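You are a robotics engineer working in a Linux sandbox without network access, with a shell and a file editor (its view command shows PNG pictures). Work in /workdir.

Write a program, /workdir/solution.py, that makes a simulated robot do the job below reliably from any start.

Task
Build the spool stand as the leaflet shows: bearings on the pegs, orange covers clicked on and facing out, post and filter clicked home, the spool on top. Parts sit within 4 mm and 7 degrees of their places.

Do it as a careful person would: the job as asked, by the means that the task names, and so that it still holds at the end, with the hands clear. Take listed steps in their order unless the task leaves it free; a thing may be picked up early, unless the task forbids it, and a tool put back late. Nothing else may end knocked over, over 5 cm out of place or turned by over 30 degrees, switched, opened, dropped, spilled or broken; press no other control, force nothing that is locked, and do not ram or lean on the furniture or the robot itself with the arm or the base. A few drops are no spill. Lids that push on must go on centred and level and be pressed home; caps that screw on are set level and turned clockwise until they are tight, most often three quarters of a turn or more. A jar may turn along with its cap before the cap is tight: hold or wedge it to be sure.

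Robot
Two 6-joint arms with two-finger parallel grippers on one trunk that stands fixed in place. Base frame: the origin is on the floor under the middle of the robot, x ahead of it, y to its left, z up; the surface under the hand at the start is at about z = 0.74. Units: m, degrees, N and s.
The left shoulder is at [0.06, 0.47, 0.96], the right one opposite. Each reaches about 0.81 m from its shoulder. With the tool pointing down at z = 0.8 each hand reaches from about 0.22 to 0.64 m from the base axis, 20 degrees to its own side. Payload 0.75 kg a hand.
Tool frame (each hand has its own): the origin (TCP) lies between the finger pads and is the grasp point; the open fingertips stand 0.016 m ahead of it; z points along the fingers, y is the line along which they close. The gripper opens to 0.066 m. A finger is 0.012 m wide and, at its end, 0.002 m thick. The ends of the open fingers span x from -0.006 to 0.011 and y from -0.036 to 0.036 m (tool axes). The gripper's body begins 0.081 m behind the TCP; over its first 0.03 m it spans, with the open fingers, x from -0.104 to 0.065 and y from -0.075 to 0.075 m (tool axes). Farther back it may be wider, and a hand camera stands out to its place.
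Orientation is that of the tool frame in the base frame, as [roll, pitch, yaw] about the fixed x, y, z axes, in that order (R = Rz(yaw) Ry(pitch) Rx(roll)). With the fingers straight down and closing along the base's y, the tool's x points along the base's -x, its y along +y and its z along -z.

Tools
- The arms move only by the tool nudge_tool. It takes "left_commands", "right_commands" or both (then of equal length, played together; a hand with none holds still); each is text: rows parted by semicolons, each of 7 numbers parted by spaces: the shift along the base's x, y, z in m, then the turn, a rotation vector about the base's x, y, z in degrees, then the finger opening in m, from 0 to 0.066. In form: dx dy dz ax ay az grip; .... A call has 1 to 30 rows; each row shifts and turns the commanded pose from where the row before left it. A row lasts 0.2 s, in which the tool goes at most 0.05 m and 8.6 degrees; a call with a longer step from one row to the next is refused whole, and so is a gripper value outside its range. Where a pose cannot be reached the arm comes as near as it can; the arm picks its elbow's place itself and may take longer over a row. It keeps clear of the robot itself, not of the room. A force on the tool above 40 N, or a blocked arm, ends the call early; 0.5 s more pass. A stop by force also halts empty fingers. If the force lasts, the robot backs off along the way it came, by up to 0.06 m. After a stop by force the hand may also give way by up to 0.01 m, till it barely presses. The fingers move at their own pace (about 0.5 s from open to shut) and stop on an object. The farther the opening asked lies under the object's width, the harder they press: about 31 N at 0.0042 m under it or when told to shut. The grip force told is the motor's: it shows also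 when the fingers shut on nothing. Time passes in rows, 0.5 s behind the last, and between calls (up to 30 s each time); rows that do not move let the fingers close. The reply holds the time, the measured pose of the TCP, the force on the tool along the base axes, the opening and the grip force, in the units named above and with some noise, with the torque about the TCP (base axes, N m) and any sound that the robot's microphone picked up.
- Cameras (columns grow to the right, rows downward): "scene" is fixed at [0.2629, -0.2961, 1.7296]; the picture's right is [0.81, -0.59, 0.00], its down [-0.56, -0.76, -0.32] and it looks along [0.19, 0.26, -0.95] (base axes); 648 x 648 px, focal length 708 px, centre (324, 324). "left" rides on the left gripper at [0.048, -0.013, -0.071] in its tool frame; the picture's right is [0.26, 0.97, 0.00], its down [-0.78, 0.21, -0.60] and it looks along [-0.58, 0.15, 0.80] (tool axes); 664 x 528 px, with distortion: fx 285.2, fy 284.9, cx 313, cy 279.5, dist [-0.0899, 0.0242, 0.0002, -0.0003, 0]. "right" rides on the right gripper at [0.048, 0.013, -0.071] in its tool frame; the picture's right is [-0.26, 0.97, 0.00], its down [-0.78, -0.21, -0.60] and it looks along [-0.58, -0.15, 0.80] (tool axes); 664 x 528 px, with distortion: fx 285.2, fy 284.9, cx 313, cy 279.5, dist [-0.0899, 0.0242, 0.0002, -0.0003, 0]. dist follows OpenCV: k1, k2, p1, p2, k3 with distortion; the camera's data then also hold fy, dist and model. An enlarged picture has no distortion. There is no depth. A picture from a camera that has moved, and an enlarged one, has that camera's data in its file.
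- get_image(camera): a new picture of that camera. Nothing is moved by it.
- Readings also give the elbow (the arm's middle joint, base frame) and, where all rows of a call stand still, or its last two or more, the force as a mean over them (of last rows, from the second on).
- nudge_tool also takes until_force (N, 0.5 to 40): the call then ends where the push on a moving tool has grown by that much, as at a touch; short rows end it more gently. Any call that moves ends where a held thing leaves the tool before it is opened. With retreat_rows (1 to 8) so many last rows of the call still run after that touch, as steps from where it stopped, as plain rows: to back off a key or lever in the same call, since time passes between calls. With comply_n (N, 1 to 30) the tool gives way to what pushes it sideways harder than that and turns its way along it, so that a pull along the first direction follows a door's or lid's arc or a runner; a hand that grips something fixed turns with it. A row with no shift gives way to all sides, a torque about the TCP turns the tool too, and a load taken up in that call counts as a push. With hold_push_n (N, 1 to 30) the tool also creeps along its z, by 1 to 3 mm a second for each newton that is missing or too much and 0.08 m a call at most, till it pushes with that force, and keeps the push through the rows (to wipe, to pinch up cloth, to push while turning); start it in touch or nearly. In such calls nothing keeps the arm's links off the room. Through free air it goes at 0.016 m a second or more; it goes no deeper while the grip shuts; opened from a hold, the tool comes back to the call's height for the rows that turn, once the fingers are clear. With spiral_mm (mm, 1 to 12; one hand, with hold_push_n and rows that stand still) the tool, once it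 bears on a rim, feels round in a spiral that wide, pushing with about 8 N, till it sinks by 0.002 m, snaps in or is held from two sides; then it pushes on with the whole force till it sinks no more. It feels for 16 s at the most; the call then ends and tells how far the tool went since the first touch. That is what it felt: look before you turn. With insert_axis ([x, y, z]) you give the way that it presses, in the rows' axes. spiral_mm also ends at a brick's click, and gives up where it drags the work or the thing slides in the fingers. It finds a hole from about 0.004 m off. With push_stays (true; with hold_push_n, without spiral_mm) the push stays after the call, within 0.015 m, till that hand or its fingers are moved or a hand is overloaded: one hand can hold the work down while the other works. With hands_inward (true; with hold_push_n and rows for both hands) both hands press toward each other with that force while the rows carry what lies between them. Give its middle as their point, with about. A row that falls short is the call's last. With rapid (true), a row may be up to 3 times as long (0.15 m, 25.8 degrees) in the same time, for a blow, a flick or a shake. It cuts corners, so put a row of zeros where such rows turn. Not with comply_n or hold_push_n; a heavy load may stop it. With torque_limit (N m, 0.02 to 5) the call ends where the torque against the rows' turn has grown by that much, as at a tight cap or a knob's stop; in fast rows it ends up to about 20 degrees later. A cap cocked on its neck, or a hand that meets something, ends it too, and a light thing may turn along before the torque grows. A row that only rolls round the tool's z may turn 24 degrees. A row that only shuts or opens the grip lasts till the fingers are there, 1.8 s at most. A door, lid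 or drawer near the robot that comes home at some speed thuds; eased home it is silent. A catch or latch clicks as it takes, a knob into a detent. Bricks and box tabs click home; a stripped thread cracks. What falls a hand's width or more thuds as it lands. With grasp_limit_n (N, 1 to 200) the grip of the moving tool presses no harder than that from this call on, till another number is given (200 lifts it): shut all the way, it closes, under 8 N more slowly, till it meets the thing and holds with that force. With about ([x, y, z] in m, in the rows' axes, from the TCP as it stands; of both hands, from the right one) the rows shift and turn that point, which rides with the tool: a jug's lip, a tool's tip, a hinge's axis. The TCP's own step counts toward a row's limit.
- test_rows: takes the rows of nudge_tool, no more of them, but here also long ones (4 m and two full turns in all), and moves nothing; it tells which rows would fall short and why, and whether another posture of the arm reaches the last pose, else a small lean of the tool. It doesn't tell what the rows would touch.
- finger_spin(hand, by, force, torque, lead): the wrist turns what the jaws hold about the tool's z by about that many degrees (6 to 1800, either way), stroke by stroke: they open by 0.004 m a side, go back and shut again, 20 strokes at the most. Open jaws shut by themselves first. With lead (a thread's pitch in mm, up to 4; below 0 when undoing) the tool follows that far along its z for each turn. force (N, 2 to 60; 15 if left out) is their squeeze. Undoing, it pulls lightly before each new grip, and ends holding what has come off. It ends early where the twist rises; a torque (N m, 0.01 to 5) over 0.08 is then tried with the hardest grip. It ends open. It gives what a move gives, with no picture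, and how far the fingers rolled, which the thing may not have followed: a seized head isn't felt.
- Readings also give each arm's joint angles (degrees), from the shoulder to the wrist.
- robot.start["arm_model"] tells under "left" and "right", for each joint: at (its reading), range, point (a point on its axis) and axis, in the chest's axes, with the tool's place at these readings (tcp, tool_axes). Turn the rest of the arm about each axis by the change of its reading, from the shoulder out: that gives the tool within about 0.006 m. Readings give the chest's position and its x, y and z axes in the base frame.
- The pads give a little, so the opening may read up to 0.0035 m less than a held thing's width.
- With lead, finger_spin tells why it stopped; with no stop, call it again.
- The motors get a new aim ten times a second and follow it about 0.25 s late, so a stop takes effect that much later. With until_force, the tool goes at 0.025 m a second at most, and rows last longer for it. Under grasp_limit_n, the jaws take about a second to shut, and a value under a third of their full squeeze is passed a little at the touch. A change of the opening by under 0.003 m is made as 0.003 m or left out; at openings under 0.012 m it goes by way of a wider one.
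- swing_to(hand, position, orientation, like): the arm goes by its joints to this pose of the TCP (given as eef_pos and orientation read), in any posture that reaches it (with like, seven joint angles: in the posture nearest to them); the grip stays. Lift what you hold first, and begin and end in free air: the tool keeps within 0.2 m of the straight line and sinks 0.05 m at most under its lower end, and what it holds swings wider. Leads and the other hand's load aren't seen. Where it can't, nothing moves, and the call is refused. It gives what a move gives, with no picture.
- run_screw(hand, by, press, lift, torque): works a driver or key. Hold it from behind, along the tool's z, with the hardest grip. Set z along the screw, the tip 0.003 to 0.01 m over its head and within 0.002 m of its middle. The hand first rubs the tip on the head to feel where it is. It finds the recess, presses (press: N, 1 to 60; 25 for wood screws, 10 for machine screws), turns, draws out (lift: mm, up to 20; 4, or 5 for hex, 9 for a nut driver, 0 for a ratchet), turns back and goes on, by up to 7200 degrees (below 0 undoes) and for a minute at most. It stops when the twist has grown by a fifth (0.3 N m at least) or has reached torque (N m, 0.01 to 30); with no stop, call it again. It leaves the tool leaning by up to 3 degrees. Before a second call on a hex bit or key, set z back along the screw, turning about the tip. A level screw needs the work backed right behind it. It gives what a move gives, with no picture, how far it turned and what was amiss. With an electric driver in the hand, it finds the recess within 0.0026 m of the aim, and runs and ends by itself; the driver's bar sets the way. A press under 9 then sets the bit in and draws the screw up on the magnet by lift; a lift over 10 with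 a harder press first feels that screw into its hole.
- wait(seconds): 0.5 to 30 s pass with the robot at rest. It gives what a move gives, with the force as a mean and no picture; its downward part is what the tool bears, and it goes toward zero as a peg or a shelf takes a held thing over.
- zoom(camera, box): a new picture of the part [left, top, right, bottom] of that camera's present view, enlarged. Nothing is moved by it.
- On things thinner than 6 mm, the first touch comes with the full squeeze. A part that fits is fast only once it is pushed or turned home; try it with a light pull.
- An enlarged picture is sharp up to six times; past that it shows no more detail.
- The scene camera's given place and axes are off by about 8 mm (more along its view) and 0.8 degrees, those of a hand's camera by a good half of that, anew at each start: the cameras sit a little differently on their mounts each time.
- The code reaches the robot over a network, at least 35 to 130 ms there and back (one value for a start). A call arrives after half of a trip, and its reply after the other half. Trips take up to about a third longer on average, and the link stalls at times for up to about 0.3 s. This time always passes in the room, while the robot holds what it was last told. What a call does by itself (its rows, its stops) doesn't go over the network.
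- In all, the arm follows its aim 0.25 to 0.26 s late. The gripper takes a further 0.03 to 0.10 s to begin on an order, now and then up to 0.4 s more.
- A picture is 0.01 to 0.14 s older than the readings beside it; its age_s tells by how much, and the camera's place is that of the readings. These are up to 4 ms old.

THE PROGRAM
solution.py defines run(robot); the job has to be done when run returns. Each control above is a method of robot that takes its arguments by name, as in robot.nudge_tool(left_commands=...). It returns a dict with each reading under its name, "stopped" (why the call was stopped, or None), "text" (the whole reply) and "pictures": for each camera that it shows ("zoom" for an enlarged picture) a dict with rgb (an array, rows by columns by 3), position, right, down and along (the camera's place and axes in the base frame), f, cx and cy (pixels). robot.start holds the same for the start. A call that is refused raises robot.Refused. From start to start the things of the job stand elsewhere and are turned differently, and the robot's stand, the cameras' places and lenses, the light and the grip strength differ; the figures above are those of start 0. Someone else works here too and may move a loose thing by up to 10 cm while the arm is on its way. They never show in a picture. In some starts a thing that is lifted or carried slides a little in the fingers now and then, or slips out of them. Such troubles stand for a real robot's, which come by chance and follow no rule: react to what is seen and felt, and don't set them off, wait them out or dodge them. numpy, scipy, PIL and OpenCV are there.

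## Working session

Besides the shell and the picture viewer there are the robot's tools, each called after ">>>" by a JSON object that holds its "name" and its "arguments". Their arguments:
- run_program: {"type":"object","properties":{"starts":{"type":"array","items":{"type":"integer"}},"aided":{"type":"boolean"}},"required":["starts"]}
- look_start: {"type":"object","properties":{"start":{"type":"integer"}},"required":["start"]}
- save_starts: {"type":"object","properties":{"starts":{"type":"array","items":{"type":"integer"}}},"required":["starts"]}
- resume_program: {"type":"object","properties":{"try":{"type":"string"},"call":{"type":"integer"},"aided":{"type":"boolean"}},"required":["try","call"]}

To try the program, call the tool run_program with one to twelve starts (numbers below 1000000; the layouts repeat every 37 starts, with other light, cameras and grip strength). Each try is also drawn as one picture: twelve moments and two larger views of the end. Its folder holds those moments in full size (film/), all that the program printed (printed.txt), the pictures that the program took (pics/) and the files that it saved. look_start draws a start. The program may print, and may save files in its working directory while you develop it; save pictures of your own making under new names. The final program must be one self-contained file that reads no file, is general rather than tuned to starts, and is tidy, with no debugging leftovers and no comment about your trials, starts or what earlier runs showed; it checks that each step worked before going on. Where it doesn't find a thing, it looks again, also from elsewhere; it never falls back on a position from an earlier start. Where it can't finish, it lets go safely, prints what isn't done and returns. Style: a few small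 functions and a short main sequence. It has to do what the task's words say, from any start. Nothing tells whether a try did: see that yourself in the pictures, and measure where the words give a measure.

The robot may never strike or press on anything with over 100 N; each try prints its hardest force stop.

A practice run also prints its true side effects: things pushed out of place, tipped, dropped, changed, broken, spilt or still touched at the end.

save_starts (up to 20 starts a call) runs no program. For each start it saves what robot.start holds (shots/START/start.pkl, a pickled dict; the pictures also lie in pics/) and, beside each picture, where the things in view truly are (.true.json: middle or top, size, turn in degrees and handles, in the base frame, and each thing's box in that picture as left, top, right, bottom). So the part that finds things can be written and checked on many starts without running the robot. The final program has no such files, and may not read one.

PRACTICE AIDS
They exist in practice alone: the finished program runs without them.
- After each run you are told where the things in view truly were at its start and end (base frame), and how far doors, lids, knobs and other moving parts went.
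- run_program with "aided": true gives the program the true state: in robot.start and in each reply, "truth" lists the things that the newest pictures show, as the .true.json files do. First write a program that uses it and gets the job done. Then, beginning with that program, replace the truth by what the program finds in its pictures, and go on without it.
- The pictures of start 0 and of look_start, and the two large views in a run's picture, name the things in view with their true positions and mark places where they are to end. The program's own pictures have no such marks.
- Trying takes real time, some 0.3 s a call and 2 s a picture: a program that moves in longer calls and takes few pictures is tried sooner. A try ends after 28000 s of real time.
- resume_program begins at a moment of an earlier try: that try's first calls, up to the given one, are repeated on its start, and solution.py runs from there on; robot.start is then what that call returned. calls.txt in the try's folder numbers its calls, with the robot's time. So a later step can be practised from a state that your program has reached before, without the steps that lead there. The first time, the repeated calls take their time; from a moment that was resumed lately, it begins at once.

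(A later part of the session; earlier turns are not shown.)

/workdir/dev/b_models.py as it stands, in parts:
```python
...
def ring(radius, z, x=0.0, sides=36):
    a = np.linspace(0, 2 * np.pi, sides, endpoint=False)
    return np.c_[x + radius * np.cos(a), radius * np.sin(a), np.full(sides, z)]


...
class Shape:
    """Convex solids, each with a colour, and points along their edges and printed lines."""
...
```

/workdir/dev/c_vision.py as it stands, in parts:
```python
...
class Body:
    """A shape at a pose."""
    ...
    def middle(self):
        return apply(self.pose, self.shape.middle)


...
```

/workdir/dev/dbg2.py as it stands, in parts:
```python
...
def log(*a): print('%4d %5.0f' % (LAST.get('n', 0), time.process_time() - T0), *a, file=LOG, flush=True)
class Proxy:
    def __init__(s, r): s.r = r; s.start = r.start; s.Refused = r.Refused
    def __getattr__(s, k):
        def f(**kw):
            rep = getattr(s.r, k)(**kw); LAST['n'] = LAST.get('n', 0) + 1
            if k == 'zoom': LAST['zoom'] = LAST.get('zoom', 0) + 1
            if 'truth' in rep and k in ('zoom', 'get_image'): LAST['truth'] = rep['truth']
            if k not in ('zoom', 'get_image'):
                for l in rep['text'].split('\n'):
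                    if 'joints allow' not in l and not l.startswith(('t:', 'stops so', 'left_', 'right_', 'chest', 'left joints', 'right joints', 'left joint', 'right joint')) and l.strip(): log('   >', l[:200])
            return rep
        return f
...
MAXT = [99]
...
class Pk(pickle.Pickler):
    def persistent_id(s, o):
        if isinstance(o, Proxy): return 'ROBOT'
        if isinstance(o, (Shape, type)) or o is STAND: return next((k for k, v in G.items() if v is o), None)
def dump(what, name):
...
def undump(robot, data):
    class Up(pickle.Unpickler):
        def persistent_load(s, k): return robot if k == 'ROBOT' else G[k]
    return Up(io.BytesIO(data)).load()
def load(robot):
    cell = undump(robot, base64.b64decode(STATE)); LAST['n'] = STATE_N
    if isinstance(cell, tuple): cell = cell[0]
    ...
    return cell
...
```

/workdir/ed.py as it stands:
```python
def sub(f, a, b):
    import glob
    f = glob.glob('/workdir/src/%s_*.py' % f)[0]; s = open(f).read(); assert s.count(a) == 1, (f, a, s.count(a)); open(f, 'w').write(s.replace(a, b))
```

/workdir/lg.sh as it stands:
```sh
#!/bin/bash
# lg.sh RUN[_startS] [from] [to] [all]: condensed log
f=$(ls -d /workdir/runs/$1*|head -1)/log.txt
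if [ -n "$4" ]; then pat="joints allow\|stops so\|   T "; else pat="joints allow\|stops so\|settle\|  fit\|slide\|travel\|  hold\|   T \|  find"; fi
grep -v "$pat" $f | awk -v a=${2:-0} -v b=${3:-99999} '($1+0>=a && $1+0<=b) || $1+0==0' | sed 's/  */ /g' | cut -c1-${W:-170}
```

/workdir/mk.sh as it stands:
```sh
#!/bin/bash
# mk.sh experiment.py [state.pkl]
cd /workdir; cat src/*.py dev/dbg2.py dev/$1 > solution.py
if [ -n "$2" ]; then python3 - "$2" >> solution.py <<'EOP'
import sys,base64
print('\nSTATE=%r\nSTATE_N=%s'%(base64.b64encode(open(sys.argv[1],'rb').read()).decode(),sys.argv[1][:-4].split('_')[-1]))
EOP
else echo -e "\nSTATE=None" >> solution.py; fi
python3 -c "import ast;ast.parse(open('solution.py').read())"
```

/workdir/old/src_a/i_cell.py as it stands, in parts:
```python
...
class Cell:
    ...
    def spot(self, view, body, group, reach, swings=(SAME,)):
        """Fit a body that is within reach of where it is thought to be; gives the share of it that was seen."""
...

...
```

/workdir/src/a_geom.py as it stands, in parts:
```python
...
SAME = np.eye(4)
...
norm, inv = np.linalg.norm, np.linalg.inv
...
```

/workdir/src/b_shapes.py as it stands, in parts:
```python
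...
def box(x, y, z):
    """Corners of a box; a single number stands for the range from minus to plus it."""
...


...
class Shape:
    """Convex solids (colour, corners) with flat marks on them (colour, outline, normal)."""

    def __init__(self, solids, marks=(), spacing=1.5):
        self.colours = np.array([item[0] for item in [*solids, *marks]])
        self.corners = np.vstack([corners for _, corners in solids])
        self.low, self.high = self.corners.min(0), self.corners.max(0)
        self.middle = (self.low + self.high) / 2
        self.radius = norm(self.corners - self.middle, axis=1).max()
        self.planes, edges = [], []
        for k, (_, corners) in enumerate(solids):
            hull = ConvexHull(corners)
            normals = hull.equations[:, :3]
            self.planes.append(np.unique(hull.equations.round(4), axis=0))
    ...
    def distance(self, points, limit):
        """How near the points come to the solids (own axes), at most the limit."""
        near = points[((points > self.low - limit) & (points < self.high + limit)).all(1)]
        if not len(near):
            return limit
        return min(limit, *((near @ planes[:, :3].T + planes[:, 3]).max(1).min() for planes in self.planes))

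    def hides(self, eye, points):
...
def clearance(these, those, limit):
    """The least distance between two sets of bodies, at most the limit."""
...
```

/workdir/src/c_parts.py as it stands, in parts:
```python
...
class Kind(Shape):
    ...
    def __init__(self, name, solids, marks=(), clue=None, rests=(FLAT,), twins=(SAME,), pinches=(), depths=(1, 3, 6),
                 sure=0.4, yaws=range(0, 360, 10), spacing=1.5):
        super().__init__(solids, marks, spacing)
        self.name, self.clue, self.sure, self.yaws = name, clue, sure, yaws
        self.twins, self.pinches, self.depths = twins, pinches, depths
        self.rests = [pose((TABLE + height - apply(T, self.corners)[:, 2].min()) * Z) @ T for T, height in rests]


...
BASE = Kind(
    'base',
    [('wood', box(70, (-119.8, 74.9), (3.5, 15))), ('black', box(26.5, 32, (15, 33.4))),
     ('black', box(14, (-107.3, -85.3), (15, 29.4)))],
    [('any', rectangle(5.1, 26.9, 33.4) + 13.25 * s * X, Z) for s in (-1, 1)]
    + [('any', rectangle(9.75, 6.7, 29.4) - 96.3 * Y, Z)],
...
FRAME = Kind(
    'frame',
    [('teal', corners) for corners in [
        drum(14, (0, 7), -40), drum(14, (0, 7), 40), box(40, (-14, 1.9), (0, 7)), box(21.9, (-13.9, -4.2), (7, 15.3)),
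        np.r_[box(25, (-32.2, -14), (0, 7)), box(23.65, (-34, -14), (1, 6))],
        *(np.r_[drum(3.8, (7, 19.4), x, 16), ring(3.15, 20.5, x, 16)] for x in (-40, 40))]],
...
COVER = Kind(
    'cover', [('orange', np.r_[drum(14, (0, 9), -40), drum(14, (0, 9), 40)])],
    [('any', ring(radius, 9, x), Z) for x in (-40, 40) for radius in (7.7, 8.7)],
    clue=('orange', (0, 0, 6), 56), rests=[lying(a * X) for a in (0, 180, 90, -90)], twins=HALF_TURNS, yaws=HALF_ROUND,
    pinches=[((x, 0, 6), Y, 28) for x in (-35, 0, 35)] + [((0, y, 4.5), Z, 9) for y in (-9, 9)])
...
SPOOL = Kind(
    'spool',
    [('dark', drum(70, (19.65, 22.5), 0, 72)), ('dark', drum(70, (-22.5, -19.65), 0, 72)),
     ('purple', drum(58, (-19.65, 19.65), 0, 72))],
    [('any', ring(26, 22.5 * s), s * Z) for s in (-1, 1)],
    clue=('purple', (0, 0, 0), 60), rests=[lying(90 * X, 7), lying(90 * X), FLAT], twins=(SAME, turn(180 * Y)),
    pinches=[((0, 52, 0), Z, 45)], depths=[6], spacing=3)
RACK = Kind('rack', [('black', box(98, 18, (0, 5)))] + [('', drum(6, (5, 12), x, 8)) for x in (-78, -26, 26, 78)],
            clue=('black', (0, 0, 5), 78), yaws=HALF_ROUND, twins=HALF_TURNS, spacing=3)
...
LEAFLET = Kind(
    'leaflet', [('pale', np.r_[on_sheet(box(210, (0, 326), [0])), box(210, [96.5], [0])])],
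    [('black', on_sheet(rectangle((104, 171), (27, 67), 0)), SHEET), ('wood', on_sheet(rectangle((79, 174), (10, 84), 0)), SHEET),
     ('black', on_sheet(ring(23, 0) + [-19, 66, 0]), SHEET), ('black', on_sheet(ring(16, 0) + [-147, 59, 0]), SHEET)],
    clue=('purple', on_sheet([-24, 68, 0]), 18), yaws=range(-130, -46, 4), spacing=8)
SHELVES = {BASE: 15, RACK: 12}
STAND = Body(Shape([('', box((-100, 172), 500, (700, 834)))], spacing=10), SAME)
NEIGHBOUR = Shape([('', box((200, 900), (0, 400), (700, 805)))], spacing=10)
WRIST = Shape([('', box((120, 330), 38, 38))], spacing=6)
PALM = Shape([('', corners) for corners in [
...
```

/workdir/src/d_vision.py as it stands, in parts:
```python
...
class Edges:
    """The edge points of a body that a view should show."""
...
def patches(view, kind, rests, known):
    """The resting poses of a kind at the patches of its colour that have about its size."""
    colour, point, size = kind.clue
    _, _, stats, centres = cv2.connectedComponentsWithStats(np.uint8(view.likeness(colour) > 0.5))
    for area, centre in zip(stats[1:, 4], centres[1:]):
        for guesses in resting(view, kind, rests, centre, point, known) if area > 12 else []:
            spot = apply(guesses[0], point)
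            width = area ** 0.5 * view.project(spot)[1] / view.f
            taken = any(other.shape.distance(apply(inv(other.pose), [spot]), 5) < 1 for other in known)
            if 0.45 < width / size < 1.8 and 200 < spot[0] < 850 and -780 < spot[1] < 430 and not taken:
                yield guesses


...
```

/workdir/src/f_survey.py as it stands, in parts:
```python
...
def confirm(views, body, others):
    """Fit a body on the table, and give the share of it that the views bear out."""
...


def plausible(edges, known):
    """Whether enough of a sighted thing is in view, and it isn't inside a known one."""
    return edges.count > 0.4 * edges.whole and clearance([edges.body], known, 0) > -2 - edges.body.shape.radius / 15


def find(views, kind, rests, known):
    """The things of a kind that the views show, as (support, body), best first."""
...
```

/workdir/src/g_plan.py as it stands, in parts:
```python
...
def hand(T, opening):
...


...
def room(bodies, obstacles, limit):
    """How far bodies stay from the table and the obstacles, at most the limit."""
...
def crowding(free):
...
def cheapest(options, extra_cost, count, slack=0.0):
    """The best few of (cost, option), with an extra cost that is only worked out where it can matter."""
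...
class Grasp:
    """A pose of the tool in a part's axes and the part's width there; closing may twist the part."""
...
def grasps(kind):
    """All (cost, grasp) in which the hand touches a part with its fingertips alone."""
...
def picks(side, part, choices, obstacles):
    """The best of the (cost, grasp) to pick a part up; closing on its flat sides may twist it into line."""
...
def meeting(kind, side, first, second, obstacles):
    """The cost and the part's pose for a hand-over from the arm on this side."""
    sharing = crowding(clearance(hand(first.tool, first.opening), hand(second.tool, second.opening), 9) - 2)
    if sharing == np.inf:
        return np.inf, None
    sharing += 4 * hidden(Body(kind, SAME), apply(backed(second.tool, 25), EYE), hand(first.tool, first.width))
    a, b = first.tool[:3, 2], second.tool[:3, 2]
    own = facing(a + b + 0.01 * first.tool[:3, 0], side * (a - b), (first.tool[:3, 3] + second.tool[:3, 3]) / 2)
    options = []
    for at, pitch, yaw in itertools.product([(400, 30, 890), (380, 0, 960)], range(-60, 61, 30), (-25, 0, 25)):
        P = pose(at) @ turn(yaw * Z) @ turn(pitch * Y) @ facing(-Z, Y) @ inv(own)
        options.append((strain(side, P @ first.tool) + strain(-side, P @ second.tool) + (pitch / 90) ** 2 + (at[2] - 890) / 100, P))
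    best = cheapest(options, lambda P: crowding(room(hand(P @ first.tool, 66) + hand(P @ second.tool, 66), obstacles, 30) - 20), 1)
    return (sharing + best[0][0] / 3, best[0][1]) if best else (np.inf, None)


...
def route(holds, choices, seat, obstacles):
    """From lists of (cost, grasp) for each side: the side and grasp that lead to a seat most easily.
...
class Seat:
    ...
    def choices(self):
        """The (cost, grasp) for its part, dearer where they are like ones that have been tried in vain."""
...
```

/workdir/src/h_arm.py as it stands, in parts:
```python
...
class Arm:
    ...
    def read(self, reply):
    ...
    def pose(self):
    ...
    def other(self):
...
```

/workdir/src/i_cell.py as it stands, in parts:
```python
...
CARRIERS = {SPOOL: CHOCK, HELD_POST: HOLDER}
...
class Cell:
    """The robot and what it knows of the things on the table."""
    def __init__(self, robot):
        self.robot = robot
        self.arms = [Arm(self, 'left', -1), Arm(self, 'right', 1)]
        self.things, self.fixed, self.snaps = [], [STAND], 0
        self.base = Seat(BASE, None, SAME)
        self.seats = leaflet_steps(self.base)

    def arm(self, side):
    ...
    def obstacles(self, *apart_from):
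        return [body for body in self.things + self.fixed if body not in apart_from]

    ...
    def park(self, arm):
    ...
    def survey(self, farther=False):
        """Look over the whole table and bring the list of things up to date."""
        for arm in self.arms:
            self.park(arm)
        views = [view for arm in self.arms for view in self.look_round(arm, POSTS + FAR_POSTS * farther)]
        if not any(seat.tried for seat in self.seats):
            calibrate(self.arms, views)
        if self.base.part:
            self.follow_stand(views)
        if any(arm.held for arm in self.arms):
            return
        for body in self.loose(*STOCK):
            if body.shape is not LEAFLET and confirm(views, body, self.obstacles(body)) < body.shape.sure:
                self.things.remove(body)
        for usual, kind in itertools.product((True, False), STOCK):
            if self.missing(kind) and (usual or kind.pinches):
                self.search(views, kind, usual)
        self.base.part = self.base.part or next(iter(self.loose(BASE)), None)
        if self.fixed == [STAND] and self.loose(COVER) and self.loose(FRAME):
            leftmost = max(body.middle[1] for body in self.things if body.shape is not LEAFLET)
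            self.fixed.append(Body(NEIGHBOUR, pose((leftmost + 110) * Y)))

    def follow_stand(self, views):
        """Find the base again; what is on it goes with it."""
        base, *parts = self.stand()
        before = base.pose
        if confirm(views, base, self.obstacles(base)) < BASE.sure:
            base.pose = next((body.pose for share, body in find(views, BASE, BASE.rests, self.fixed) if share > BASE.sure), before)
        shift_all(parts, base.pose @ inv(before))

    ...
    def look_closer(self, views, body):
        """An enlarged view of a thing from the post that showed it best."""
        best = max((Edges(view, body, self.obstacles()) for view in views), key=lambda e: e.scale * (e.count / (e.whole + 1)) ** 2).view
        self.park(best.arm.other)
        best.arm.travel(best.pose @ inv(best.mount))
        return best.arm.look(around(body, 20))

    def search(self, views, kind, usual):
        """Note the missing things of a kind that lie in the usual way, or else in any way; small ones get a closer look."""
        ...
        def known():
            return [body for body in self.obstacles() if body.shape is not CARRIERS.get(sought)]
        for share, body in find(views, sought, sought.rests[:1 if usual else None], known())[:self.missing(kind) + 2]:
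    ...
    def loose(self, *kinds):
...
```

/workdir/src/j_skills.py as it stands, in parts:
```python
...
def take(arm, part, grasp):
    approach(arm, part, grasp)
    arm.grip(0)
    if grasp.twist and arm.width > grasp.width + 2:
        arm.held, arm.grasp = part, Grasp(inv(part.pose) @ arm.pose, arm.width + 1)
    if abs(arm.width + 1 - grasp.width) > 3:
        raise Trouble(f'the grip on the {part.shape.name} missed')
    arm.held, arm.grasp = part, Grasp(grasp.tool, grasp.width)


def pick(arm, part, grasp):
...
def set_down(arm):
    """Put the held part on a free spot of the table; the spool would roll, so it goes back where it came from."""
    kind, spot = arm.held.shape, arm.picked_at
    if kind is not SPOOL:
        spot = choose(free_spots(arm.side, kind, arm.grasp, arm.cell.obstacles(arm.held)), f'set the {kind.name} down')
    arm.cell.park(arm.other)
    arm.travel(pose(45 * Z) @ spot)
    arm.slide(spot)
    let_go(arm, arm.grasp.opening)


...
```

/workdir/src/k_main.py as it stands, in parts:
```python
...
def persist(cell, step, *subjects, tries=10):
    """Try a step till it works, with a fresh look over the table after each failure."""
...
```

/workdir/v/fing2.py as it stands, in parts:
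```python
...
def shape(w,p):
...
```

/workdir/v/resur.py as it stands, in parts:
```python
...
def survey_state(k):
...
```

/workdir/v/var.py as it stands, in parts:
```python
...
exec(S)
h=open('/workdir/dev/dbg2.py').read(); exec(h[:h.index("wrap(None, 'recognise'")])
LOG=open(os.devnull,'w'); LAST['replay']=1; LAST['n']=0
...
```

```bash
cd /workdir && cat v/resur.py; python3 - <<'EOF'
import json,glob
for f in sorted(glob.glob('shots/*/pics/*left.true.json'))[:1]+sorted(glob.glob('shots/0/pics/*.true.json')):
    d=json.load(open(f))
    for t in (d if isinstance(d,list) else d.get('things',d)):
        if 'tape' in t['name'] or 'spool' in t['name']: print(t)
EOF
```

```text
# resur.py RUN k : replay the k-th survey of a run
import sys
sys.argv, args = sys.argv[:2], sys.argv[2:]
exec(open('/workdir/v/replay.py').read().replace("__name__=='__main__'", 'False'))
def save(*a): pass
def survey_state(k):
    f = sorted(glob.glob(d + '/sur_*'), key=lambda f: int(f.split('_')[-1][:-4]))[k]
    fake = Fake(int(os.path.basename(f).split('_')[1])); cell, reads = undump(fake, open(f, 'rb').read())
    views = [cell.arm(s).view(fake.zoom()['pictures']['zoom'], r) for s, r in reads]
    return cell, views
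wrap(None, 'confirm', lambda r, views, body, *a: sys._getframe(2).f_code.co_name in ('survey', 'follow_stand') and log('confirm', body.shape.name, '%.2f' % r, body.middle))
def redo(k):
    cell, views = survey_state(k); cell.park = lambda arm: None
    cell.look_round = lambda arm, posts: [v for v in views if v.arm is arm]
    cell.survey(); return cell, views
if args and args[0].isdigit():
    for k in args:
        cell, views = redo(int(k))
        for n, v in enumerate(views): cv2.imwrite('f%03d.jpg' % n, overlay(v, [Edges(v, b, cell.things).scan(2) for b in cell.things if Edges(v, b, cell.things).count])[..., ::-1])
{'name': 'small spool', 'centre': [0.506, -0.36, 0.817], 'size': [0.14, 0.14, 0.045], 'yaw': 8.0, 'tilt': 90, 'foot_top_z': [0.747, 0.887]}
{'name': 'spool chock', 'centre': [0.506, -0.36, 0.75], 'size': [0.072, 0.11, 0.02], 'yaw': -82.0, 'tilt': 0, 'foot_top_z': [0.74, 0.76]}
{'name': 'small spool', 'centre': [0.506, -0.36, 0.817], 'size': [0.14, 0.14, 0.045], 'yaw': 8.0, 'tilt': 90, 'foot_top_z': [0.747, 0.887]}
{'name': 'spool chock', 'centre': [0.506, -0.36, 0.75], 'size': [0.072, 0.11, 0.02], 'yaw': -82.0, 'tilt': 0, 'foot_top_z': [0.74, 0.76]}
{'name': 'small spool', 'centre': [0.506, -0.36, 0.817], 'size': [0.14, 0.14, 0.045], 'yaw': 8.0, 'tilt': 90, 'foot_top_z': [0.747, 0.887], 'box': [195, 251, 257, 351]}
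{'name': 'spool chock', 'centre': [0.506, -0.36, 0.75], 'size': [0.072, 0.11, 0.02], 'yaw': -82.0, 'tilt': 0, 'foot_top_z': [0.74, 0.76], 'box': [204, 238, 267, 298]}
{'name': 'small spool', 'centre': [0.506, -0.36, 0.817], 'size': [0.14, 0.14, 0.045], 'yaw': 8.0, 'tilt': 90, 'foot_top_z': [0.747, 0.887], 'box': [449, 439, 550, 542]}
{'name': 'spool chock', 'centre': [0.506, -0.36, 0.75], 'size': [0.072, 0.11, 0.02], 'yaw': -82.0, 'tilt': 0, 'foot_top_z': [0.74, 0.76], 'box': [441, 450, 500, 543]}
```

```bash
cd /workdir && python3 - <<'EOF'
import glob,re
import numpy as np
for kind in ('cover','frame','bearing','filter'):
    rows=[];fp=[]
    for d in sorted(glob.glob('runs/04[6-9]_*')):
        try: L=open(d+'/log.txt').read().split('\n')
        except: continue
        far=[]
        for l in L:
            m=re.search(r'find %s (\d)(.*)'%kind,l)
            if m: 
                fp+=[(f,d[5:]) for f in far[:1]]
                far=[float(x) for x in re.findall(r'(\d\.\d\d)\[',m[2])]
            m=re.search(r'recognise %s \[.*?\] -> (\d\.\d\d)'%kind,l)
            if m and far: rows.append((far.pop(0),float(m[1]),d[5:],l.split()[0]))
    rows.sort(key=lambda r:r[0]+r[1]); fp.sort(reverse=True)
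    print(kind,len(rows),rows[:8]); print('   unlooked',fp[:6])
EOF
```

```text
cover 74 [(0.68, 0.84, '047_start78', '33'), (0.79, 0.74, '047_start76', '30'), (0.64, 0.96, '046_start47', '35'), (0.67, 0.97, '049_start123', '33'), (0.68, 0.97, '049_start123', '30'), (0.69, 0.97, '046_start41', '33'), (0.71, 0.96, '048_start111', '34'), (0.72, 0.95, '049_start128', '33')]
   unlooked [(0.58, '047_start60'), (0.57, '048_start114'), (0.4, '049_start128'), (0.3, '046_start53'), (0.21, '047_start46'), (0.2, '047_start51')]
frame 75 [(0.65, 0.9, '049_start129', '97'), (0.79, 0.77, '046_start47', '26'), (0.7, 0.86, '048_start112', '29'), (0.7, 0.87, '046_start47', '29'), (0.74, 0.83, '049_start126', '29'), (0.78, 0.79, '047_start76', '28'), (0.72, 0.86, '046_start44', '29'), (0.75, 0.83, '048_start111', '26')]
   unlooked []
bearing 134 [(0.38, 0.59, '046_start14', '42'), (0.34, 0.66, '047_start60', '42'), (0.33, 0.69, '047_start60', '44'), (0.36, 0.7, '047_start60', '38'), (0.35, 0.71, '047_start60', '40'), (0.37, 0.69, '049_start124', '45'), (0.39, 0.71, '046_start53', '43'), (0.36, 0.75, '046_start53', '45')]
   unlooked [(0.2, '049_start126')]
filter 52 [(0.45, 0.52, '047_start76', '1171'), (0.71, 0.46, '046_start53', '1086'), (0.7, 0.47, '046_start53', '1138'), (0.72, 0.46, '046_start53', '1038'), (0.71, 0.48, '046_start53', '988'), (0.72, 0.47, '046_start53', '1036'), (0.71, 0.48, '046_start53', '1088'), (0.7, 0.49, '046_start53', '1136')]
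   unlooked []
```

```bash
cd /workdir && export OMP_NUM_THREADS=1 OPENBLAS_NUM_THREADS=1 && cat > v/t50.py <<'EOF'
import sys
sys.argv=['x','049_start129']
exec(open('/workdir/v/resur.py').read())
cell,views=survey_state(1)
print([ (b.shape.name,b.middle.round()) for b in cell.things if b.shape is FRAME], cell.fixed[-1].pose[:3,3])
find(views,FRAME,FRAME.rests[:1],cell.things+cell.fixed)
find(views,FRAME,FRAME.rests[:1],cell.things+[STAND])
EOF
python3 v/t50.py
```

```text
[('frame', array([470., -43., 750.]))] [  0.  277.4   0. ]
   0     2   find frame 1
   0     6   find frame 1 0.84[409. 259. 750.]
```

```bash
cd /workdir && python3 - <<'EOF'
from ed import sub
# keep-out zone
sub('i', """        self.things, self.fixed, self.snaps = [], [STAND], 0
""", """        self.things, self.snaps = [], 0
        self.neighbour = Body(NEIGHBOUR, SAME)
""")
sub('i', "return [body for body in self.things + self.fixed if body not in apart_from]", "return [body for body in [*self.things, STAND, self.neighbour] if body not in apart_from]")
sub('i', "confirm(views, body, self.obstacles(body)) < body.shape.sure", "confirm(views, body, self.things) < body.shape.sure")
sub('i', """        if self.fixed == [STAND] and self.loose(COVER) and self.loose(FRAME):
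            leftmost = max(body.middle[1] for body in self.things if body.shape is not LEAFLET)
            self.fixed.append(Body(NEIGHBOUR, pose((leftmost + 110) * Y)))
""", """        self.neighbour.pose = pose(max([self.neighbour.pose[1, 3], *(body.middle[1] for body in self.things)]) * Y)
""")
sub('i', "confirm(views, base, self.obstacles(base))", "confirm(views, base, self.things)")
sub('i', "find(views, BASE, BASE.rests, self.fixed)", "find(views, BASE, BASE.rests, [STAND])")
sub('i', "Edges(view, body, self.obstacles()) for view in views), key", "Edges(view, body, self.things) for view in views), key")
sub('i', "[body for body in self.obstacles() if body.shape is not CARRIERS.get(sought)]", "[body for body in self.obstacles(self.neighbour) if body.shape is not CARRIERS.get(sought)]")
sub('c', """STAND = Body(Shape([('', box((-100, 172), 500, (700, 834)))], spacing=10), SAME)
NEIGHBOUR = Shape([('', box((200, 900), (0, 400), (700, 805)))], spacing=10)
""", """# The arms keep out of their own pedestal, and of the next workplace, which begins a little beyond the leftmost part.
STAND = Body(Shape([('', box((-100, 172), 500, (700, 834)))], spacing=10), SAME)
NEIGHBOUR = Shape([('', box((200, 900), (110, 510), (700, 805)))], spacing=10)
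""")
sub('d', "-780 < spot[1] < 430", "-780 < spot[1] < 500")
# no thing twice
sub('f', """    \"\"\"Whether enough of a sighted thing is in view, and it isn't inside a known one.\"\"\"
    return edges.count > 0.4 * edges.whole and clearance([edges.body], known, 0) > -2 - edges.body.shape.radius / 15
""", """    \"\"\"Whether enough of a sighted thing is in view, and it neither is a known one nor lies inside one.\"\"\"
    body = edges.body
    return (edges.count > 0.4 * edges.whole and all(norm(body.middle - other.middle) > 8 for other in known)
            and clearance([body], known, 0) > -2 - body.shape.radius / 15)
""")
# the spool's hole
sub('b', """    \"\"\"Convex solids (colour, corners) with flat marks on them (colour, outline, normal).\"\"\"

    def __init__(self, solids, marks=(), spacing=1.5):
        self.colours = np.array([item[0] for item in [*solids, *marks]])
""", """    \"\"\"Convex solids (colour, corners) with flat marks on them (colour, outline, normal), and maybe a bore along z.\"\"\"

    def __init__(self, solids, marks=(), spacing=1.5, bore=-np.inf):
        self.colours, self.bore = np.array([item[0] for item in [*solids, *marks]]), bore
""")
sub('b', """        return min(limit, *((near @ planes[:, :3].T + planes[:, 3]).max(1).min() for planes in self.planes))
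""", """        outside = np.min([(near @ planes[:, :3].T + planes[:, 3]).max(1) for planes in self.planes], 0)
        return min(limit, np.maximum(outside, self.bore - np.hypot(near[:, 0], near[:, 1])).min())
""")
sub('c', """yaws=range(0, 360, 10), spacing=1.5):
        super().__init__(solids, marks, spacing)
""", """yaws=range(0, 360, 10), **shape):
        super().__init__(solids, marks, **shape)
""")
sub('c', """    pinches=[((0, 52, 0), Z, 45)], depths=[6], spacing=3)
""", """    pinches=[((0, 52, 0), Z, 45), *((48 * way + 14 * Z, way, 44) for way in ring(1, 0, sides=12))], depths=[6], spacing=3, bore=26)
""")
sub('g', """    best = cheapest(options, lambda P: crowding(room(hand(P @ first.tool, 66) + hand(P @ second.tool, 66), obstacles, 30) - 20), 1)
""", """    best = cheapest(options, lambda P: crowding(
        room([Body(kind, P), *hand(P @ first.tool, 66), *hand(P @ second.tool, 66)], obstacles, 30) - 20), 1)
""")
sub('j', """    arm.held, arm.grasp = part, Grasp(grasp.tool, grasp.width)

""", """    arm.held, arm.grasp, arm.picked_at = part, Grasp(grasp.tool, grasp.width), None

""")
sub('j', "    if kind is not SPOOL:\n        spot = choose", "    if kind is not SPOOL or spot is None:\n        spot = choose")
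import re
s=open('dev/dbg2.py').read()
s=s.replace("""    return Up(io.BytesIO(data)).load()
""","""    r = Up(io.BytesIO(data)).load(); c = r[0] if isinstance(r, tuple) else r
    if not hasattr(c, 'neighbour'): c.neighbour = Body(NEIGHBOUR, pose(-110 * Y) @ c.fixed[-1].pose if len(c.fixed) > 1 else SAME)
    return r
""")
open('dev/dbg2.py','w').write(s)
EOF
sed -i 's/\bSTAND\b/PEDESTAL/g' src/*.py && sed -i 's/o is STAND/o is PEDESTAL/; s/^class Proxy:/STAND = PEDESTAL\nclass Proxy:/' dev/dbg2.py && grep -n "fixed\|PEDESTAL" src/*.py dev/dbg2.py | cut -c1-150
export OMP_NUM_THREADS=1 OPENBLAS_NUM_THREADS=1 && cat > v/t51.py <<'EOF'
import sys
sys.argv=['x','049_start126']
exec(open('/workdir/v/resur.py').read())
print(len(grasps(SPOOL)))
for f in sorted(glob.glob(d+'/state_survey_1[2-9]*.pkl')):
    cell=undump(None,open(f,'rb').read()); seat=cell.seats[-1]; seat.tried=[]
    for part in cell.loose(SPOOL):
        t=time.time(); ch=seat.choices()
        holds={side:picks(side,part,ch,cell.obstacles(part)) for side in (1,-1)}
        print(f[-8:],part.middle,part.pose[:3,1],{s:(len(h),h and round(h[0][0],1)) for s,h in holds.items()})
        r=route(holds,ch,seat,cell.obstacles(part))
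        if r[1] and r[1][2]:
            c,P=meeting(SPOOL,*r[1],cell.obstacles(part)); print('  meet',c,P[:3,3],P[:3,2],time.time()-t)
EOF
python3 v/t51.py
```

```text
src/c_parts.py:99:PEDESTAL = Body(Shape([('', box((-100, 172), 500, (700, 834)))], spacing=10), SAME)
src/i_cell.py:47:        return [body for body in [*self.things, PEDESTAL, self.neighbour] if body not in apart_from]
src/i_cell.py:95:            base.pose = next((body.pose for share, body in find(views, BASE, BASE.rests, [PEDESTAL]) if share > BASE.sure), before)
dev/dbg2.py:7:STAND = PEDESTAL
dev/dbg2.py:102:        if isinstance(o, (Shape, type)) or o is PEDESTAL: return next((k for k, v in G.items() if v is o), None)
dev/dbg2.py:110:    if not hasattr(c, 'neighbour'): c.neighbour = Body(NEIGHBOUR, pose(-110 * Y) @ c.fixed[-1].pose if len(c.fixed) > 1 else SAME)
26
1220.pkl [ 464.2 -544.1  762.5] [ 0.1 -1.  -0. ] {1: (0, []), -1: (0, [])}
   0     0 route spool inf
1264.pkl [ 471.2 -544.8  762.5] [ 0.2 -1.  -0. ] {1: (0, []), -1: (0, [])}
   0     0 route spool inf
1312.pkl [ 518.3 -553.5  762.5] [-1.  0. -0.] {1: (0, []), -1: (0, [])}
   0     0 route spool inf
1357.pkl [ 576.5 -538.9  762.5] [-0.8  0.5 -0. ] {1: (0, []), -1: (0, [])}
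   0     0 route spool inf
1397.pkl [ 584.2 -515.1  762.5] [-0.9  0.5 -0. ] {1: (0, []), -1: (0, [])}
   0     0 route spool inf
1443.pkl [ 586.8 -504.4  762.5] [-0.7  0.7 -0. ] {1: (0, []), -1: (0, [])}
   0     0 route spool inf
1486.pkl [ 589.3 -499.7  762.6] [-0.7  0.7  0. ] {1: (0, []), -1: (0, [])}
   0     1 route spool inf
1527.pkl [ 599.  -469.8  762.5] [0.8 0.6 0. ] {1: (0, []), -1: (0, [])}
   0     1 route spool inf
1577.pkl [ 616.4 -433.1  762.5] [-0.8  0.5 -0. ] {1: (0, []), -1: (0, [])}
   0     1 route spool inf
```

```bash
cd /workdir && export OMP_NUM_THREADS=1 OPENBLAS_NUM_THREADS=1 && python3 - <<'EOF'
from ed import sub
sub('c', "(48 * way + 14 * Z, way, 44)", "(47.5 * way + 14 * Z, way, 45)")
EOF
python3 v/t51.py
```

```text
122
1220.pkl [ 464.2 -544.1  762.5] [ 0.1 -1.  -0. ] {1: (44, np.float64(0.6)), -1: (0, [])}
   0     1 route spool 6.9 1 at [20.6 42.9 24. ] z [-0.  0. -1.] y [-0.5 -0.9 -0. ] w 45 tw 0 => at [ 47.5   0.9 -24.6] z [-0.   0.3  1. ] y [1. 0. 0.] w 45 tw 0
  meet 0.563578629924145 [433.3  32.6 912.9] [-0.  -1.   0.1] 0.28480005264282227
1264.pkl [ 471.2 -544.8  762.5] [ 0.2 -1.  -0. ] {1: (43, np.float64(0.6)), -1: (0, [])}
   0     1 route spool 6.9 1 at [20.6 42.9 24. ] z [-0.  0. -1.] y [-0.5 -0.9 -0. ] w 45 tw 0 => at [ 47.5   0.9 -24.6] z [-0.   0.3  1. ] y [1. 0. 0.] w 45 tw 0
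  meet 0.5605921779522212 [433.3  32.6 912.9] [-0.  -1.   0.1] 0.25272440910339355
1312.pkl [ 518.3 -553.5  762.5] [-1.  0. -0.] {1: (43, np.float64(0.6)), -1: (0, [])}
   0     1 route spool 6.9 1 at [-42.9  20.6  24. ] z [ 0.  0. -1.] y [ 0.9 -0.5 -0. ] w 45 tw 0 => at [ 47.5   0.9 -24.6] z [-0.   0.3  1. ] y [1. 0. 0.] w 45 tw 0
  meet 0.6041449010414452 [402.1  31.1 900.8] [-0.  -1.   0.1] 0.21753430366516113
1357.pkl [ 576.5 -538.9  762.5] [-0.8  0.5 -0. ] {1: (41, np.float64(0.7)), -1: (0, [])}
   0     1 route spool 7.1 1 at [26.9 39.3 24. ] z [-0.  0. -1.] y [0.5 0.9 0. ] w 45 tw 0 => at [ 47.5   0.9 -24.6] z [-0.   0.3  1. ] y [1. 0. 0.] w 45 tw 0
  meet 0.6902721466674551 [423.4  32.3 925.2] [-0.1 -1.   0.1] 0.2391505241394043
1397.pkl [ 584.2 -515.1  762.5] [-0.9  0.5 -0. ] {1: (40, np.float64(0.7)), -1: (0, [])}
   0     1 route spool 7.0 1 at [-42.9  20.6  24. ] z [ 0.  0. -1.] y [ 0.9 -0.5 -0. ] w 45 tw 0 => at [ 47.5   0.9 -24.6] z [-0.   0.3  1. ] y [1. 0. 0.] w 45 tw 0
  meet 0.6041449010414452 [402.1  31.1 900.8] [-0.  -1.   0.1] 0.21863842010498047
1443.pkl [ 586.8 -504.4  762.5] [-0.7  0.7 -0. ] {1: (39, np.float64(0.7)), -1: (0, [])}
   0     2 route spool 7.0 1 at [ 3.6 47.5 24. ] z [ 0. -0. -1.] y [ 0.  1. -0.] w 45 tw 0 => at [ 47.5   0.9 -24.6] z [-0.   0.3  1. ] y [1. 0. 0.] w 45 tw 0
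  meet 0.6252476139824465 [426.5  32.9 913. ] [ 0.  -1.   0.1] 0.22690963745117188
1486.pkl [ 589.3 -499.7  762.6] [-0.7  0.7  0. ] {1: (39, np.float64(0.7)), -1: (0, [])}
   0     2 route spool 7.0 1 at [ 3.6 47.5 24. ] z [ 0. -0. -1.] y [ 0.  1. -0.] w 45 tw 0 => at [ 47.5   0.9 -24.6] z [-0.   0.3  1. ] y [1. 0. 0.] w 45 tw 0
  meet 0.6252476139824465 [426.5  32.9 913. ] [ 0.  -1.   0.1] 0.22499775886535645
1527.pkl [ 599.  -469.8  762.5] [0.8 0.6 0. ] {1: (39, np.float64(0.7)), -1: (0, [])}
   0     3 route spool 7.0 1 at [-42.9 -20.6  24. ] z [-0.  0. -1.] y [-0.9 -0.5  0. ] w 45 tw 0 => at [ 47.5   0.9 -24.6] z [-0.   0.3  1. ] y [1. 0. 0.] w 45 tw 0
  meet 0.5594196204481736 [402.5  28.4 880.3] [-0.  -1.   0.1] 0.6610240936279297
1577.pkl [ 616.4 -433.1  762.5] [-0.8  0.5 -0. ] {1: (32, np.float64(0.8)), -1: (0, [])}
   0     3 route spool 7.1 1 at [-42.9  20.6  24. ] z [ 0.  0. -1.] y [ 0.9 -0.5 -0. ] w 45 tw 0 => at [ 47.5   0.9 -24.6] z [-0.   0.3  1. ] y [1. 0. 0.] w 45 tw 0
  meet 0.6041449010414452 [402.1  31.1 900.8] [-0.  -1.   0.1] 0.20740866661071777
```

```bash
cd /workdir && ls -t dev | head -8; cat > dev/r14.py <<'EOF'
MAXT[0] = 6
def experiment(robot):
    cell = Cell(robot)
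    all(persist(cell, mount, seat) for seat in cell.seats if not seat.done)
    for arm in cell.arms: cell.park(arm)
    print([seat.kind.name for seat in cell.seats if not seat.done])
EOF
./mk.sh r14.py runs/049_start126/state_survey_1220.pkl; sed -n 1219,1221p runs/049_start126/calls.txt | cut -c1-100
```

```text
dbg2.py
m14.py
e32.py
m8.py
e31.py
e30.py
e20.py
k3.py
1219 1860.6 s zoom
1220 1863.2 s nudge_tool
1221 1881.1 s nudge_tool
```

>>> {"name": "resume_program", "arguments": {"try": "049_start126", "call": 1220, "aided": false}}

```text
start 126: the program ran to its end; ended at 1995 s after 90 calls; force stops 0; side effects: none; picture: runs/050_start126/film.png
truly, at the start (base frame, m): stand base middle [0.527, -0.205, 0.756], turned 94.0 degrees; roller frame middle [0.414, -0.019, 0.75], turned -133.0 degrees; ball bearing middle [0.602, 0.13, 0.755], turned -120.0 degrees; ball bearing middle [0.576, 0.085, 0.755], turned -120.0 degrees; roller frame middle [0.376, 0.163, 0.75], turned 127.0 degrees; ball bearing middle [0.549, 0.04, 0.755], turned -120.0 degrees; ball bearing middle [0.523, -0.005, 0.755], turned -120.0 degrees; small spool middle [0.454, -0.432, 0.817], turned 25.0 degrees; frame cover middle [0.335, -0.157, 0.744], turned -142.0 degrees; frame cover middle [0.499, 0.264, 0.744], turned 55.0 degrees; guide post middle [0.296, -0.291, 0.78], turned -97.0 degrees; dust filter middle [0.363, -0.531, 0.751], turned -27.0 degrees; post holder middle [0.296, -0.291, 0.749], turned -97.0 degrees; bearing rack middle [0.563, 0.062, 0.748], turned -120.0 degrees; spool chock middle [0.454, -0.432, 0.75], turned -65.0 degrees
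truly, at the end (base frame, m): stand base middle [0.526, -0.207, 0.756], turned 93.0 degrees; roller frame middle [0.506, -0.229, 0.779], turned 3.0 degrees; ball bearing middle [0.463, -0.189, 0.789], turned -177.0 degrees; ball bearing middle [0.543, -0.184, 0.789], turned 1.0 degrees; roller frame middle [0.503, -0.188, 0.779], turned -177.0 degrees; ball bearing middle [0.466, -0.233, 0.789], turned 3.0 degrees; ball bearing middle [0.546, -0.229, 0.789], turned -179.0 degrees; small spool middle [0.504, -0.21, 0.859], turned 4.0 degrees; frame cover middle [0.503, -0.178, 0.788], turned 3.0 degrees; frame cover middle [0.506, -0.24, 0.788], turned -177.0 degrees; guide post middle [0.6, -0.203, 0.79], turned -86.0 degrees; dust filter middle [0.6, -0.203, 0.831], turned 95.0 degrees; post holder middle [0.296, -0.29, 0.749], turned -97.0 degrees; spool chock middle [0.454, -0.432, 0.75], turned -65.0 degrees; red tape gun middle [0.464, 0.499, 0.769], turned 10.0 degrees; brown carton right bottom flap middle [0.338, 0.705, 0.744], turned to -0.0 degrees (shut 90.0, open 0.0)
truly, parts that move: brown carton right bottom flap turns from 90 (shut) to 0 (open) degrees: -0 at the start, -0 to -0 on the way, -0 at the end; brown carton back wall turns from 90 (shut) to 0 (open) degrees: 178 at the start, 178 to 178 on the way, 178 at the end; brown carton back bottom flap turns from 90 (shut) to 0 (open) degrees: 0 at the start, 0 to 0 on the way, 0 at the end
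[]
```

```bash
cd /workdir && W=190 ./lg.sh 050_start126 1220 1285 all | grep -v "travel.*1040\.\]\|settle" | head -70
```

```text
1220 1 route spool 7.5 1 at [ -3.6 -47.5 24. ] z [-0. 0. -1.] y [-0. -1. -0.] w 45 tw 0 => at [ 47.5 0.9 -24.6] z [-0. 0.3 1. ] y [1. 0. 0.] w 45 tw 0
1221 1 travel right [ 462.8 -496.5 836.5] miss [ 1. -2.3 0.9 -0. -0.6 -0.1] q [ -4. 21. 106. -0. 52. -10.]
1222 1 fit f001 spo 0.47 spo[ 1.6 -1.5 0.1 0.4 0.2 -0.4] R[ 1.1 1.2 12.2 4.7 -2.5 0.1]
1223 1 slide right [ 465. -498.3 808.9] miss [-0. 1.7 0.2 0. 0.2 0.1] F [-11.2 1.8 1.5]
1225 1 fit f002 spo 0.95 spo[-5.7 -1.9 0.3 0.9 0.9 0.1] R[-0.3 0.1 2.1 0.7 -0.8 -0. ]
1226 1 slide right [ 459.4 -500.3 788. ] miss [ 0.6 0.4 1.4 0. 0.1 -0. ] F [ 3.1 -0.9 3.5]
1229 2 fit f003 spo 0.96 spo[-2.4 1.6 0. -0.1 0.2 1. ]
1230 2 slide right [ 456.3 -498.8 788. ] miss [-1.3 -0.1 -1. 0.1 0.2 0.1] F [13.4 -2.2 -6.9]
1232 2 grip right 0 42.9 F [ 8.8 -1.4 -1. ]
1233 2 slide right [ 456.9 -499.2 808.6] miss [-2. -0.2 -3.9 -0.1 0.5 -0.3] F [ 0.7 -0.1 -12.2]
1234 2 slide right [ 454.9 -499.5 839.7] miss [-1.4 0.5 -2.9 -0.1 0.2 -0.1] F [ 0.6 0.4 -11.4]
1235 2 fit f004 spo 0.96 spo[-0.9 0.3 0. 0.1 0.5 -0.2]
1235 2 hold right at [ -2.6 -47.2 24.1] z [-0. -0. -1.] y [-0. -1. 0.] w 45 tw 0
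1235 2 route spool 6.9 1 at [ -2.6 -47.2 24.1] z [-0. -0. -1.] y [-0. -1. 0.] w 45 tw 0 => at [ 47.5 0.9 -24.6] z [-0. 0.3 1. ] y [1. 0. 0.] w 45 tw 0
1237 2 travel right [435.3 9.2 900.9] miss [ 0.7 0.4 2.7 -0.8 -0.9 -0.3] q [ 36. 45. 87. 107. 61. -15.]
1238 2 travel left [369.1 100.9 885.1] miss [ 1.7 -0.5 1.8 0.1 -0.6 -0.3] q [ 28. 35. 116. 108. 73. 56.]
1240 3 fit f005 spo 0.85
1241 3 slide left [367.1 72.8 882. ] miss [-0.3 -0.8 1.6 -0. 0.1 0.2] F [-6.9 5.2 5.5]
1245 3 fit f006 spo 0.86
1246 3 slide left [365.8 51. 879.5] miss [ 0.9 0. 1.1 -0.1 0.1 0. ] F [-6.8 5.6 5.8]
1249 3 fit f007 spo 0.84 fin 0.47
1251 3 grip left 0 43.0 F [-0.3 0.9 0. ]
1252 3 grip right 57 56.9 F [-7.9 -4.9 1.8]
1253 3 slide right [439.3 -34.8 910.7] miss [ 2.8 -0.8 2.4 0.7 0.5 -0.2] F [11.4 8.3 -8.8]
1255 3 fit f008 spo 0.79
1255 3 hold left at [ 47.4 1.1 -24.9] z [0. 0.3 1. ] y [ 1. -0. -0.] w 45 tw 0
1255 3 route spool 3.9 -1 at [ 47.4 1.1 -24.9] z [0. 0.3 1. ] y [ 1. -0. -0.] w 45 tw 0 => at [ 0.9 62.6 0. ] z [ 0.3 -1. 0. ] y [ 0. 0. -1.] w 45 tw 0
1257 3 travel left [406.9 65.2 871.1] miss [-0.1 2.2 -4.8 0.3 -0. -0.1] q [ 31. 39. 88. 68. 64. -68.]
1258 3 travel right [408.2 -42.7 930.2] miss [-1.3 1.3 1.7 -0.2 -0.4 -0.1] q [34. 35. 82. 64. 66. 23.]
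1260 4 fit f009 spo 0.87 R[-0.3 0.1 0.8 0.1 0.1 -0.2]
1261 4 slide right [399.4 -20.6 916.3] miss [-0.6 0.4 1. 0.1 0.3 0.2] F [-11.1 -8.3 2.1]
1265 4 fit f010 spo 0.90
1266 4 slide right [393.1 -3.3 904.7] miss [ 1.7 0.8 -1. -0. -0.2 -0.1] F [-8.5 -7.8 3.9]
1269 4 fit f011 spo 0.93 fin 0.85
1270 4 grip right 0 44.5 F [-4. -3. -1.5]
1271 4 grip left 57 56.9 F [-8.5 5.1 2.1]
1272 4 slide left [421.9 101.4 891.8] miss [ 2.2 0.4 2.4 -0.1 0.1 0.5] F [11.6 -7.3 -6.4]
1274 5 fit f012 spo 0.84
1274 5 hold right at [ 0.5 62.7 -0.2] z [ 0.3 -1. 0. ] y [ 0. -0. -1.] w 45 tw 0
1274 5 route spool 0.4 1 at [ 0.5 62.7 -0.2] z [ 0.3 -1. 0. ] y [ 0. -0. -1.] w 45 tw 0 => None
1275 5 travel right [ 501. -211.8 979.6] miss [ 1.9 -3.4 -5.4 -0.3 0.2 -0.2] q [33. 23. 76. -9. 69. 33.]
1277 5 fit f013 bas 0.95 fra 0.44 fra 0.75 cov 0.44 bea 0.56 cov 0.77 spo 0.84 bas[ 1.5 0.9 0. -0. 0. 0. ] fra[-0. 0.1 1.2 1.5 -0.1 0. ] fra[-0. -0. 1.7 -3.6 0.3 0.1] R[ 0.8 -0.5 4.3 -1. 0.1
1279 5 travel left [495.8 -41.3 955.5] miss [ 0.8 -2.7 8.3 -0.1 -0.7 0.3] q [ 38. 50. 74. 128. 59. 39.]
1280 5 slide right [ 499.4 -210.3 932.7] miss [-0.3 -0.6 1. 0.3 -0.1 -0.5] F [1.6 1.3 1.6]
1281 6 fit f014 bas 0.96 fra 0.44 fra 0.09 bea 0.37 bea 0.44 cov 0.96 pos 0.88 fil 0.55 fra[-0.3 -0.4 1.2 1.8 0. -0. ] L[-2.7 -1. -1.3 -0. -0. -0.8]
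1283 7 fit f015 bas 0.94 fra 0.56 fra 0.37 bea 0.38 cov 0.91 bea 0.31 cov 0.62 spo 0.83 bea 0.37 pos 0.88 fil 0.57 fin 0.21 bas[-2.2 0.4 -0. -0. -0. -0.2] fra[-0.3 -0.4 1.8 2.2 0.2 -0.2] fra
1283 7 MISS [ 2.2 -0.4 12.8 -0.4 0.7 -0.2] tilt 91 0
1284 7 slide right [ 499.8 -212.6 929.6] miss [ 1.1 -1.2 0.9 0. -0. -0.2] F [ 7.3 5.6 -0.1]
```

```bash
cd /workdir && for d in runs/04[5-9]_*; do [ -f $d/log.txt ] && awk -v d=${d##*/} '/ travel | slide | grip |route /{p2=p1;p1=$0} /> stopped.*left the tool/{s=p2" || "p1; gsub(/ +/," ",s); gsub(/miss \[[^]]*\]/,"",s); gsub(/(F|q|z|y|at) \[[^]]*\]/,"",s); gsub(/ +/," ",s); print d, $1, $6,$7, substr(s,1,150)}' $d/log.txt; done; echo; cat runs/04[7-9]_*/log.txt | grep TROUBLE | grep -v "no way to pick\|spool had to" | sed 's/.*TROUBLE //; s/ <.*//; s/row [0-9]*/row/' | cut -c1-60 | sort | uniq -c | sort -rn
```

```text
045_start23 346 row 5  344 151 route bearing inf || 345 152 travel left [360. 30. 804.7] 
045_start3 60 row 17  58 100 slide left [487.9 83.1 814.4] || 59 100 route frame 3.7 -1 w 50 tw 0 => w 15 tw 0
047_start60 80 row 13  78 143 slide left [439.3 43.7 817.3] || 79 143 route frame 5.0 -1 w 28 tw 0 => w 15 tw 0
047_start60 531 row 3  527 225 slide left [386.2 232.2 761. ] || 530 225 grip left 0 27.0 
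047_start76 139 row 5  137 74 grip left 0 26.5 || 138 74 slide left [554.8 4.4 781.4] 
047_start81 1022 row 5 1020 248 grip right 0 44.8 || 1021 248 slide right [ 430.2 -477.3 898.8] 
049_start123 774 row 3  770 181 slide left [241.8 118.4 761. ] || 773 181 grip left 0 26.9 
049_start126 1174 row 6 1172 286 slide right [ 450.1 -435.1 931.2] || 1173 286 route spool 0.5 1 w 45 tw 0 => None

      7 the frame is not where it was
      4 the left arm fell short: stopped in row (left hand): the hel
      4 the filter is not where it was
      4 the cover is not where it was
      2 the spool has slipped in the right hand
      2 the right arm fell short: stopped in row (right hand): the h
      2 the frame has slipped in the left hand
      2 the filter has to be taken in another way
      2 the cover has slipped in the left hand
      2 the bearing is not where it should be
      1 the spool does not go in
      1 the grip on the cover missed
      1 the filter does not go in
      1 the cover is not where it should be
      1 the cover had to be dragged within reach first
      1 the bearing is not where it was
```

```bash
cd /workdir && W=150 ./lg.sh 049_start123 976 1215 | grep -v "grip.*66 6\|find\|MISS" | cut -c1-150 | head -30; W=90 ./lg.sh 049_start123 1040 1202 | grep MISS | awk '{$2="";$3="";printf "%s; ", $0}' | cut -c1-1900
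```

```text
 976 215 TROUBLE the filter is not where it was < approach < take
 980 215 grip right 37 36.7 F [0.9 0.5 2.1]
 981 215 grip right 37 36.7 F [-0.7 1. 2.7]
1024 222 recognise filter [ 327. -442. 751.] -> 0.87 [ 327. -442. 751.] up [-1. 0. 0.] x [-0. -0.]
1024 222 SURVEY base[ 486. -217. 758.] choc[ 440. -409. 750.] spoo[ 439. -409. 817.] leaf[ 782. -212. 872.] rack[545. 79. 746.] hold[ 274. -369. 749.]
1024 222 route filter 4.9 1 at [-9.5 0. 33.2] z [ 0.9 -0. -0.5] y [0. 1. 0.] w 25 tw 0 => None
1035 222 grip right 0 22.8 F [3. 3.1 0.2]
1038 222 route filter 3.4 1 at [-9.1 0.4 33.1] z [ 0.9 -0. -0.5] y [ 0. 1. -0.] w 25 tw 0 => None
1202 254 TROUBLE the filter does not go in < start_in < g
1207 254 grip right 0 22.8 F [12.2 15.7 -7.8]
1048   [ 0. -1.8 18.4 -0.1 -1.6 -1. ] tilt 2 0; 1053   [ 1.2 0.6 13.2 0.7 -0.8 0.3] tilt 1 0; 1060   [ 0.2 0.2 11.7 -0.6 -0.2 -0.4] tilt 1 0; 1063   [-0.1 0.2 8.6 -0.7 -0.3 -0.7] tilt 1 0; 1067   [-0.2 0.8 7.6 0. 0.1 0.2] tilt 0 0; 1071   [-0.2 0.8 7.6 0.1 0. 0.1] tilt 0 0; 1075   [-0.2 0.8 7.6 0.3 0.2 0.2] tilt 0 0; 1082   [-0.2 0.8 7.6 -0.3 0.1 -0.3] tilt 0 0; 1089   [ 0. 0.3 8.2 -0.4 0. -0.4] tilt 0 0; 1093   [-0.2 0.4 7.9 -1.2 0.1 -1. ] tilt 1 0; 1097   [-0.1 0.4 7.9 -0.7 0.1 -0.7] tilt 1 0; 1104   [-0.3 0.2 8.3 -0.7 0.2 -0.7] tilt 1 0; 1111   [-0.2 0.3 8.6 -0.3 0. -0.4] tilt 0 0; 1115   [-0.4 0.3 8. -1. 0.3 -0.8] tilt 1 0; 1119   [-0.4 0.5 7.9 -0.2 0.2 -0.3] tilt 0 0; 1123   [-0.3 0.5 7.9 0.1 0.2 -0.1] tilt 0 0; 1127   [-0.4 0.1 8.3 0.1 0.3 -0.3] tilt 0 0; 1134   [ 0.7 0. 8.8 0.5 -0.2 -0.3] tilt 1 0; 1138   [ 0.5 -0.1 8.7 0.5 0.9 -0.1] tilt 1 0; 1145   [-0.3 -0.4 9.1 0.3 0.3 -0.1] tilt 0 0; 1152   [-0.1 -0.7 9.6 0.4 -0. -0.2] tilt 0 0; 1156   [-0.4 -0.8 9.6 0.6 0.2 -0.2] tilt 1 0; 1160   [-0.1 -0.1 8.4 -0. 0.4 -1. ] tilt 0 0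; 1164   [-0.1 -0.1 8.4 -0.5 0.8 -1.2] tilt 1 0; 1168   [-0. -0. 8.4 -0.1 0.8 -1. ] tilt 1 0; 1175   [ 0.1 -0. 8.4 0.4 0.8 -0.8] tilt 1 0; 1182   [ 0.1 -0.2 8.7 0.3 0.8 -0.9] tilt 1 0; 1189   [ 0.2 -0.2 8.7 0.2 0.5 -1.1] tilt 1 0; 1196   [ 0.2 -0.9 9.7 0.8 0.5 -0.6] tilt 1 0; 1200   [ 0.1 -0.3 8.7 0.6 1. -1. ] tilt 1 0; 
```

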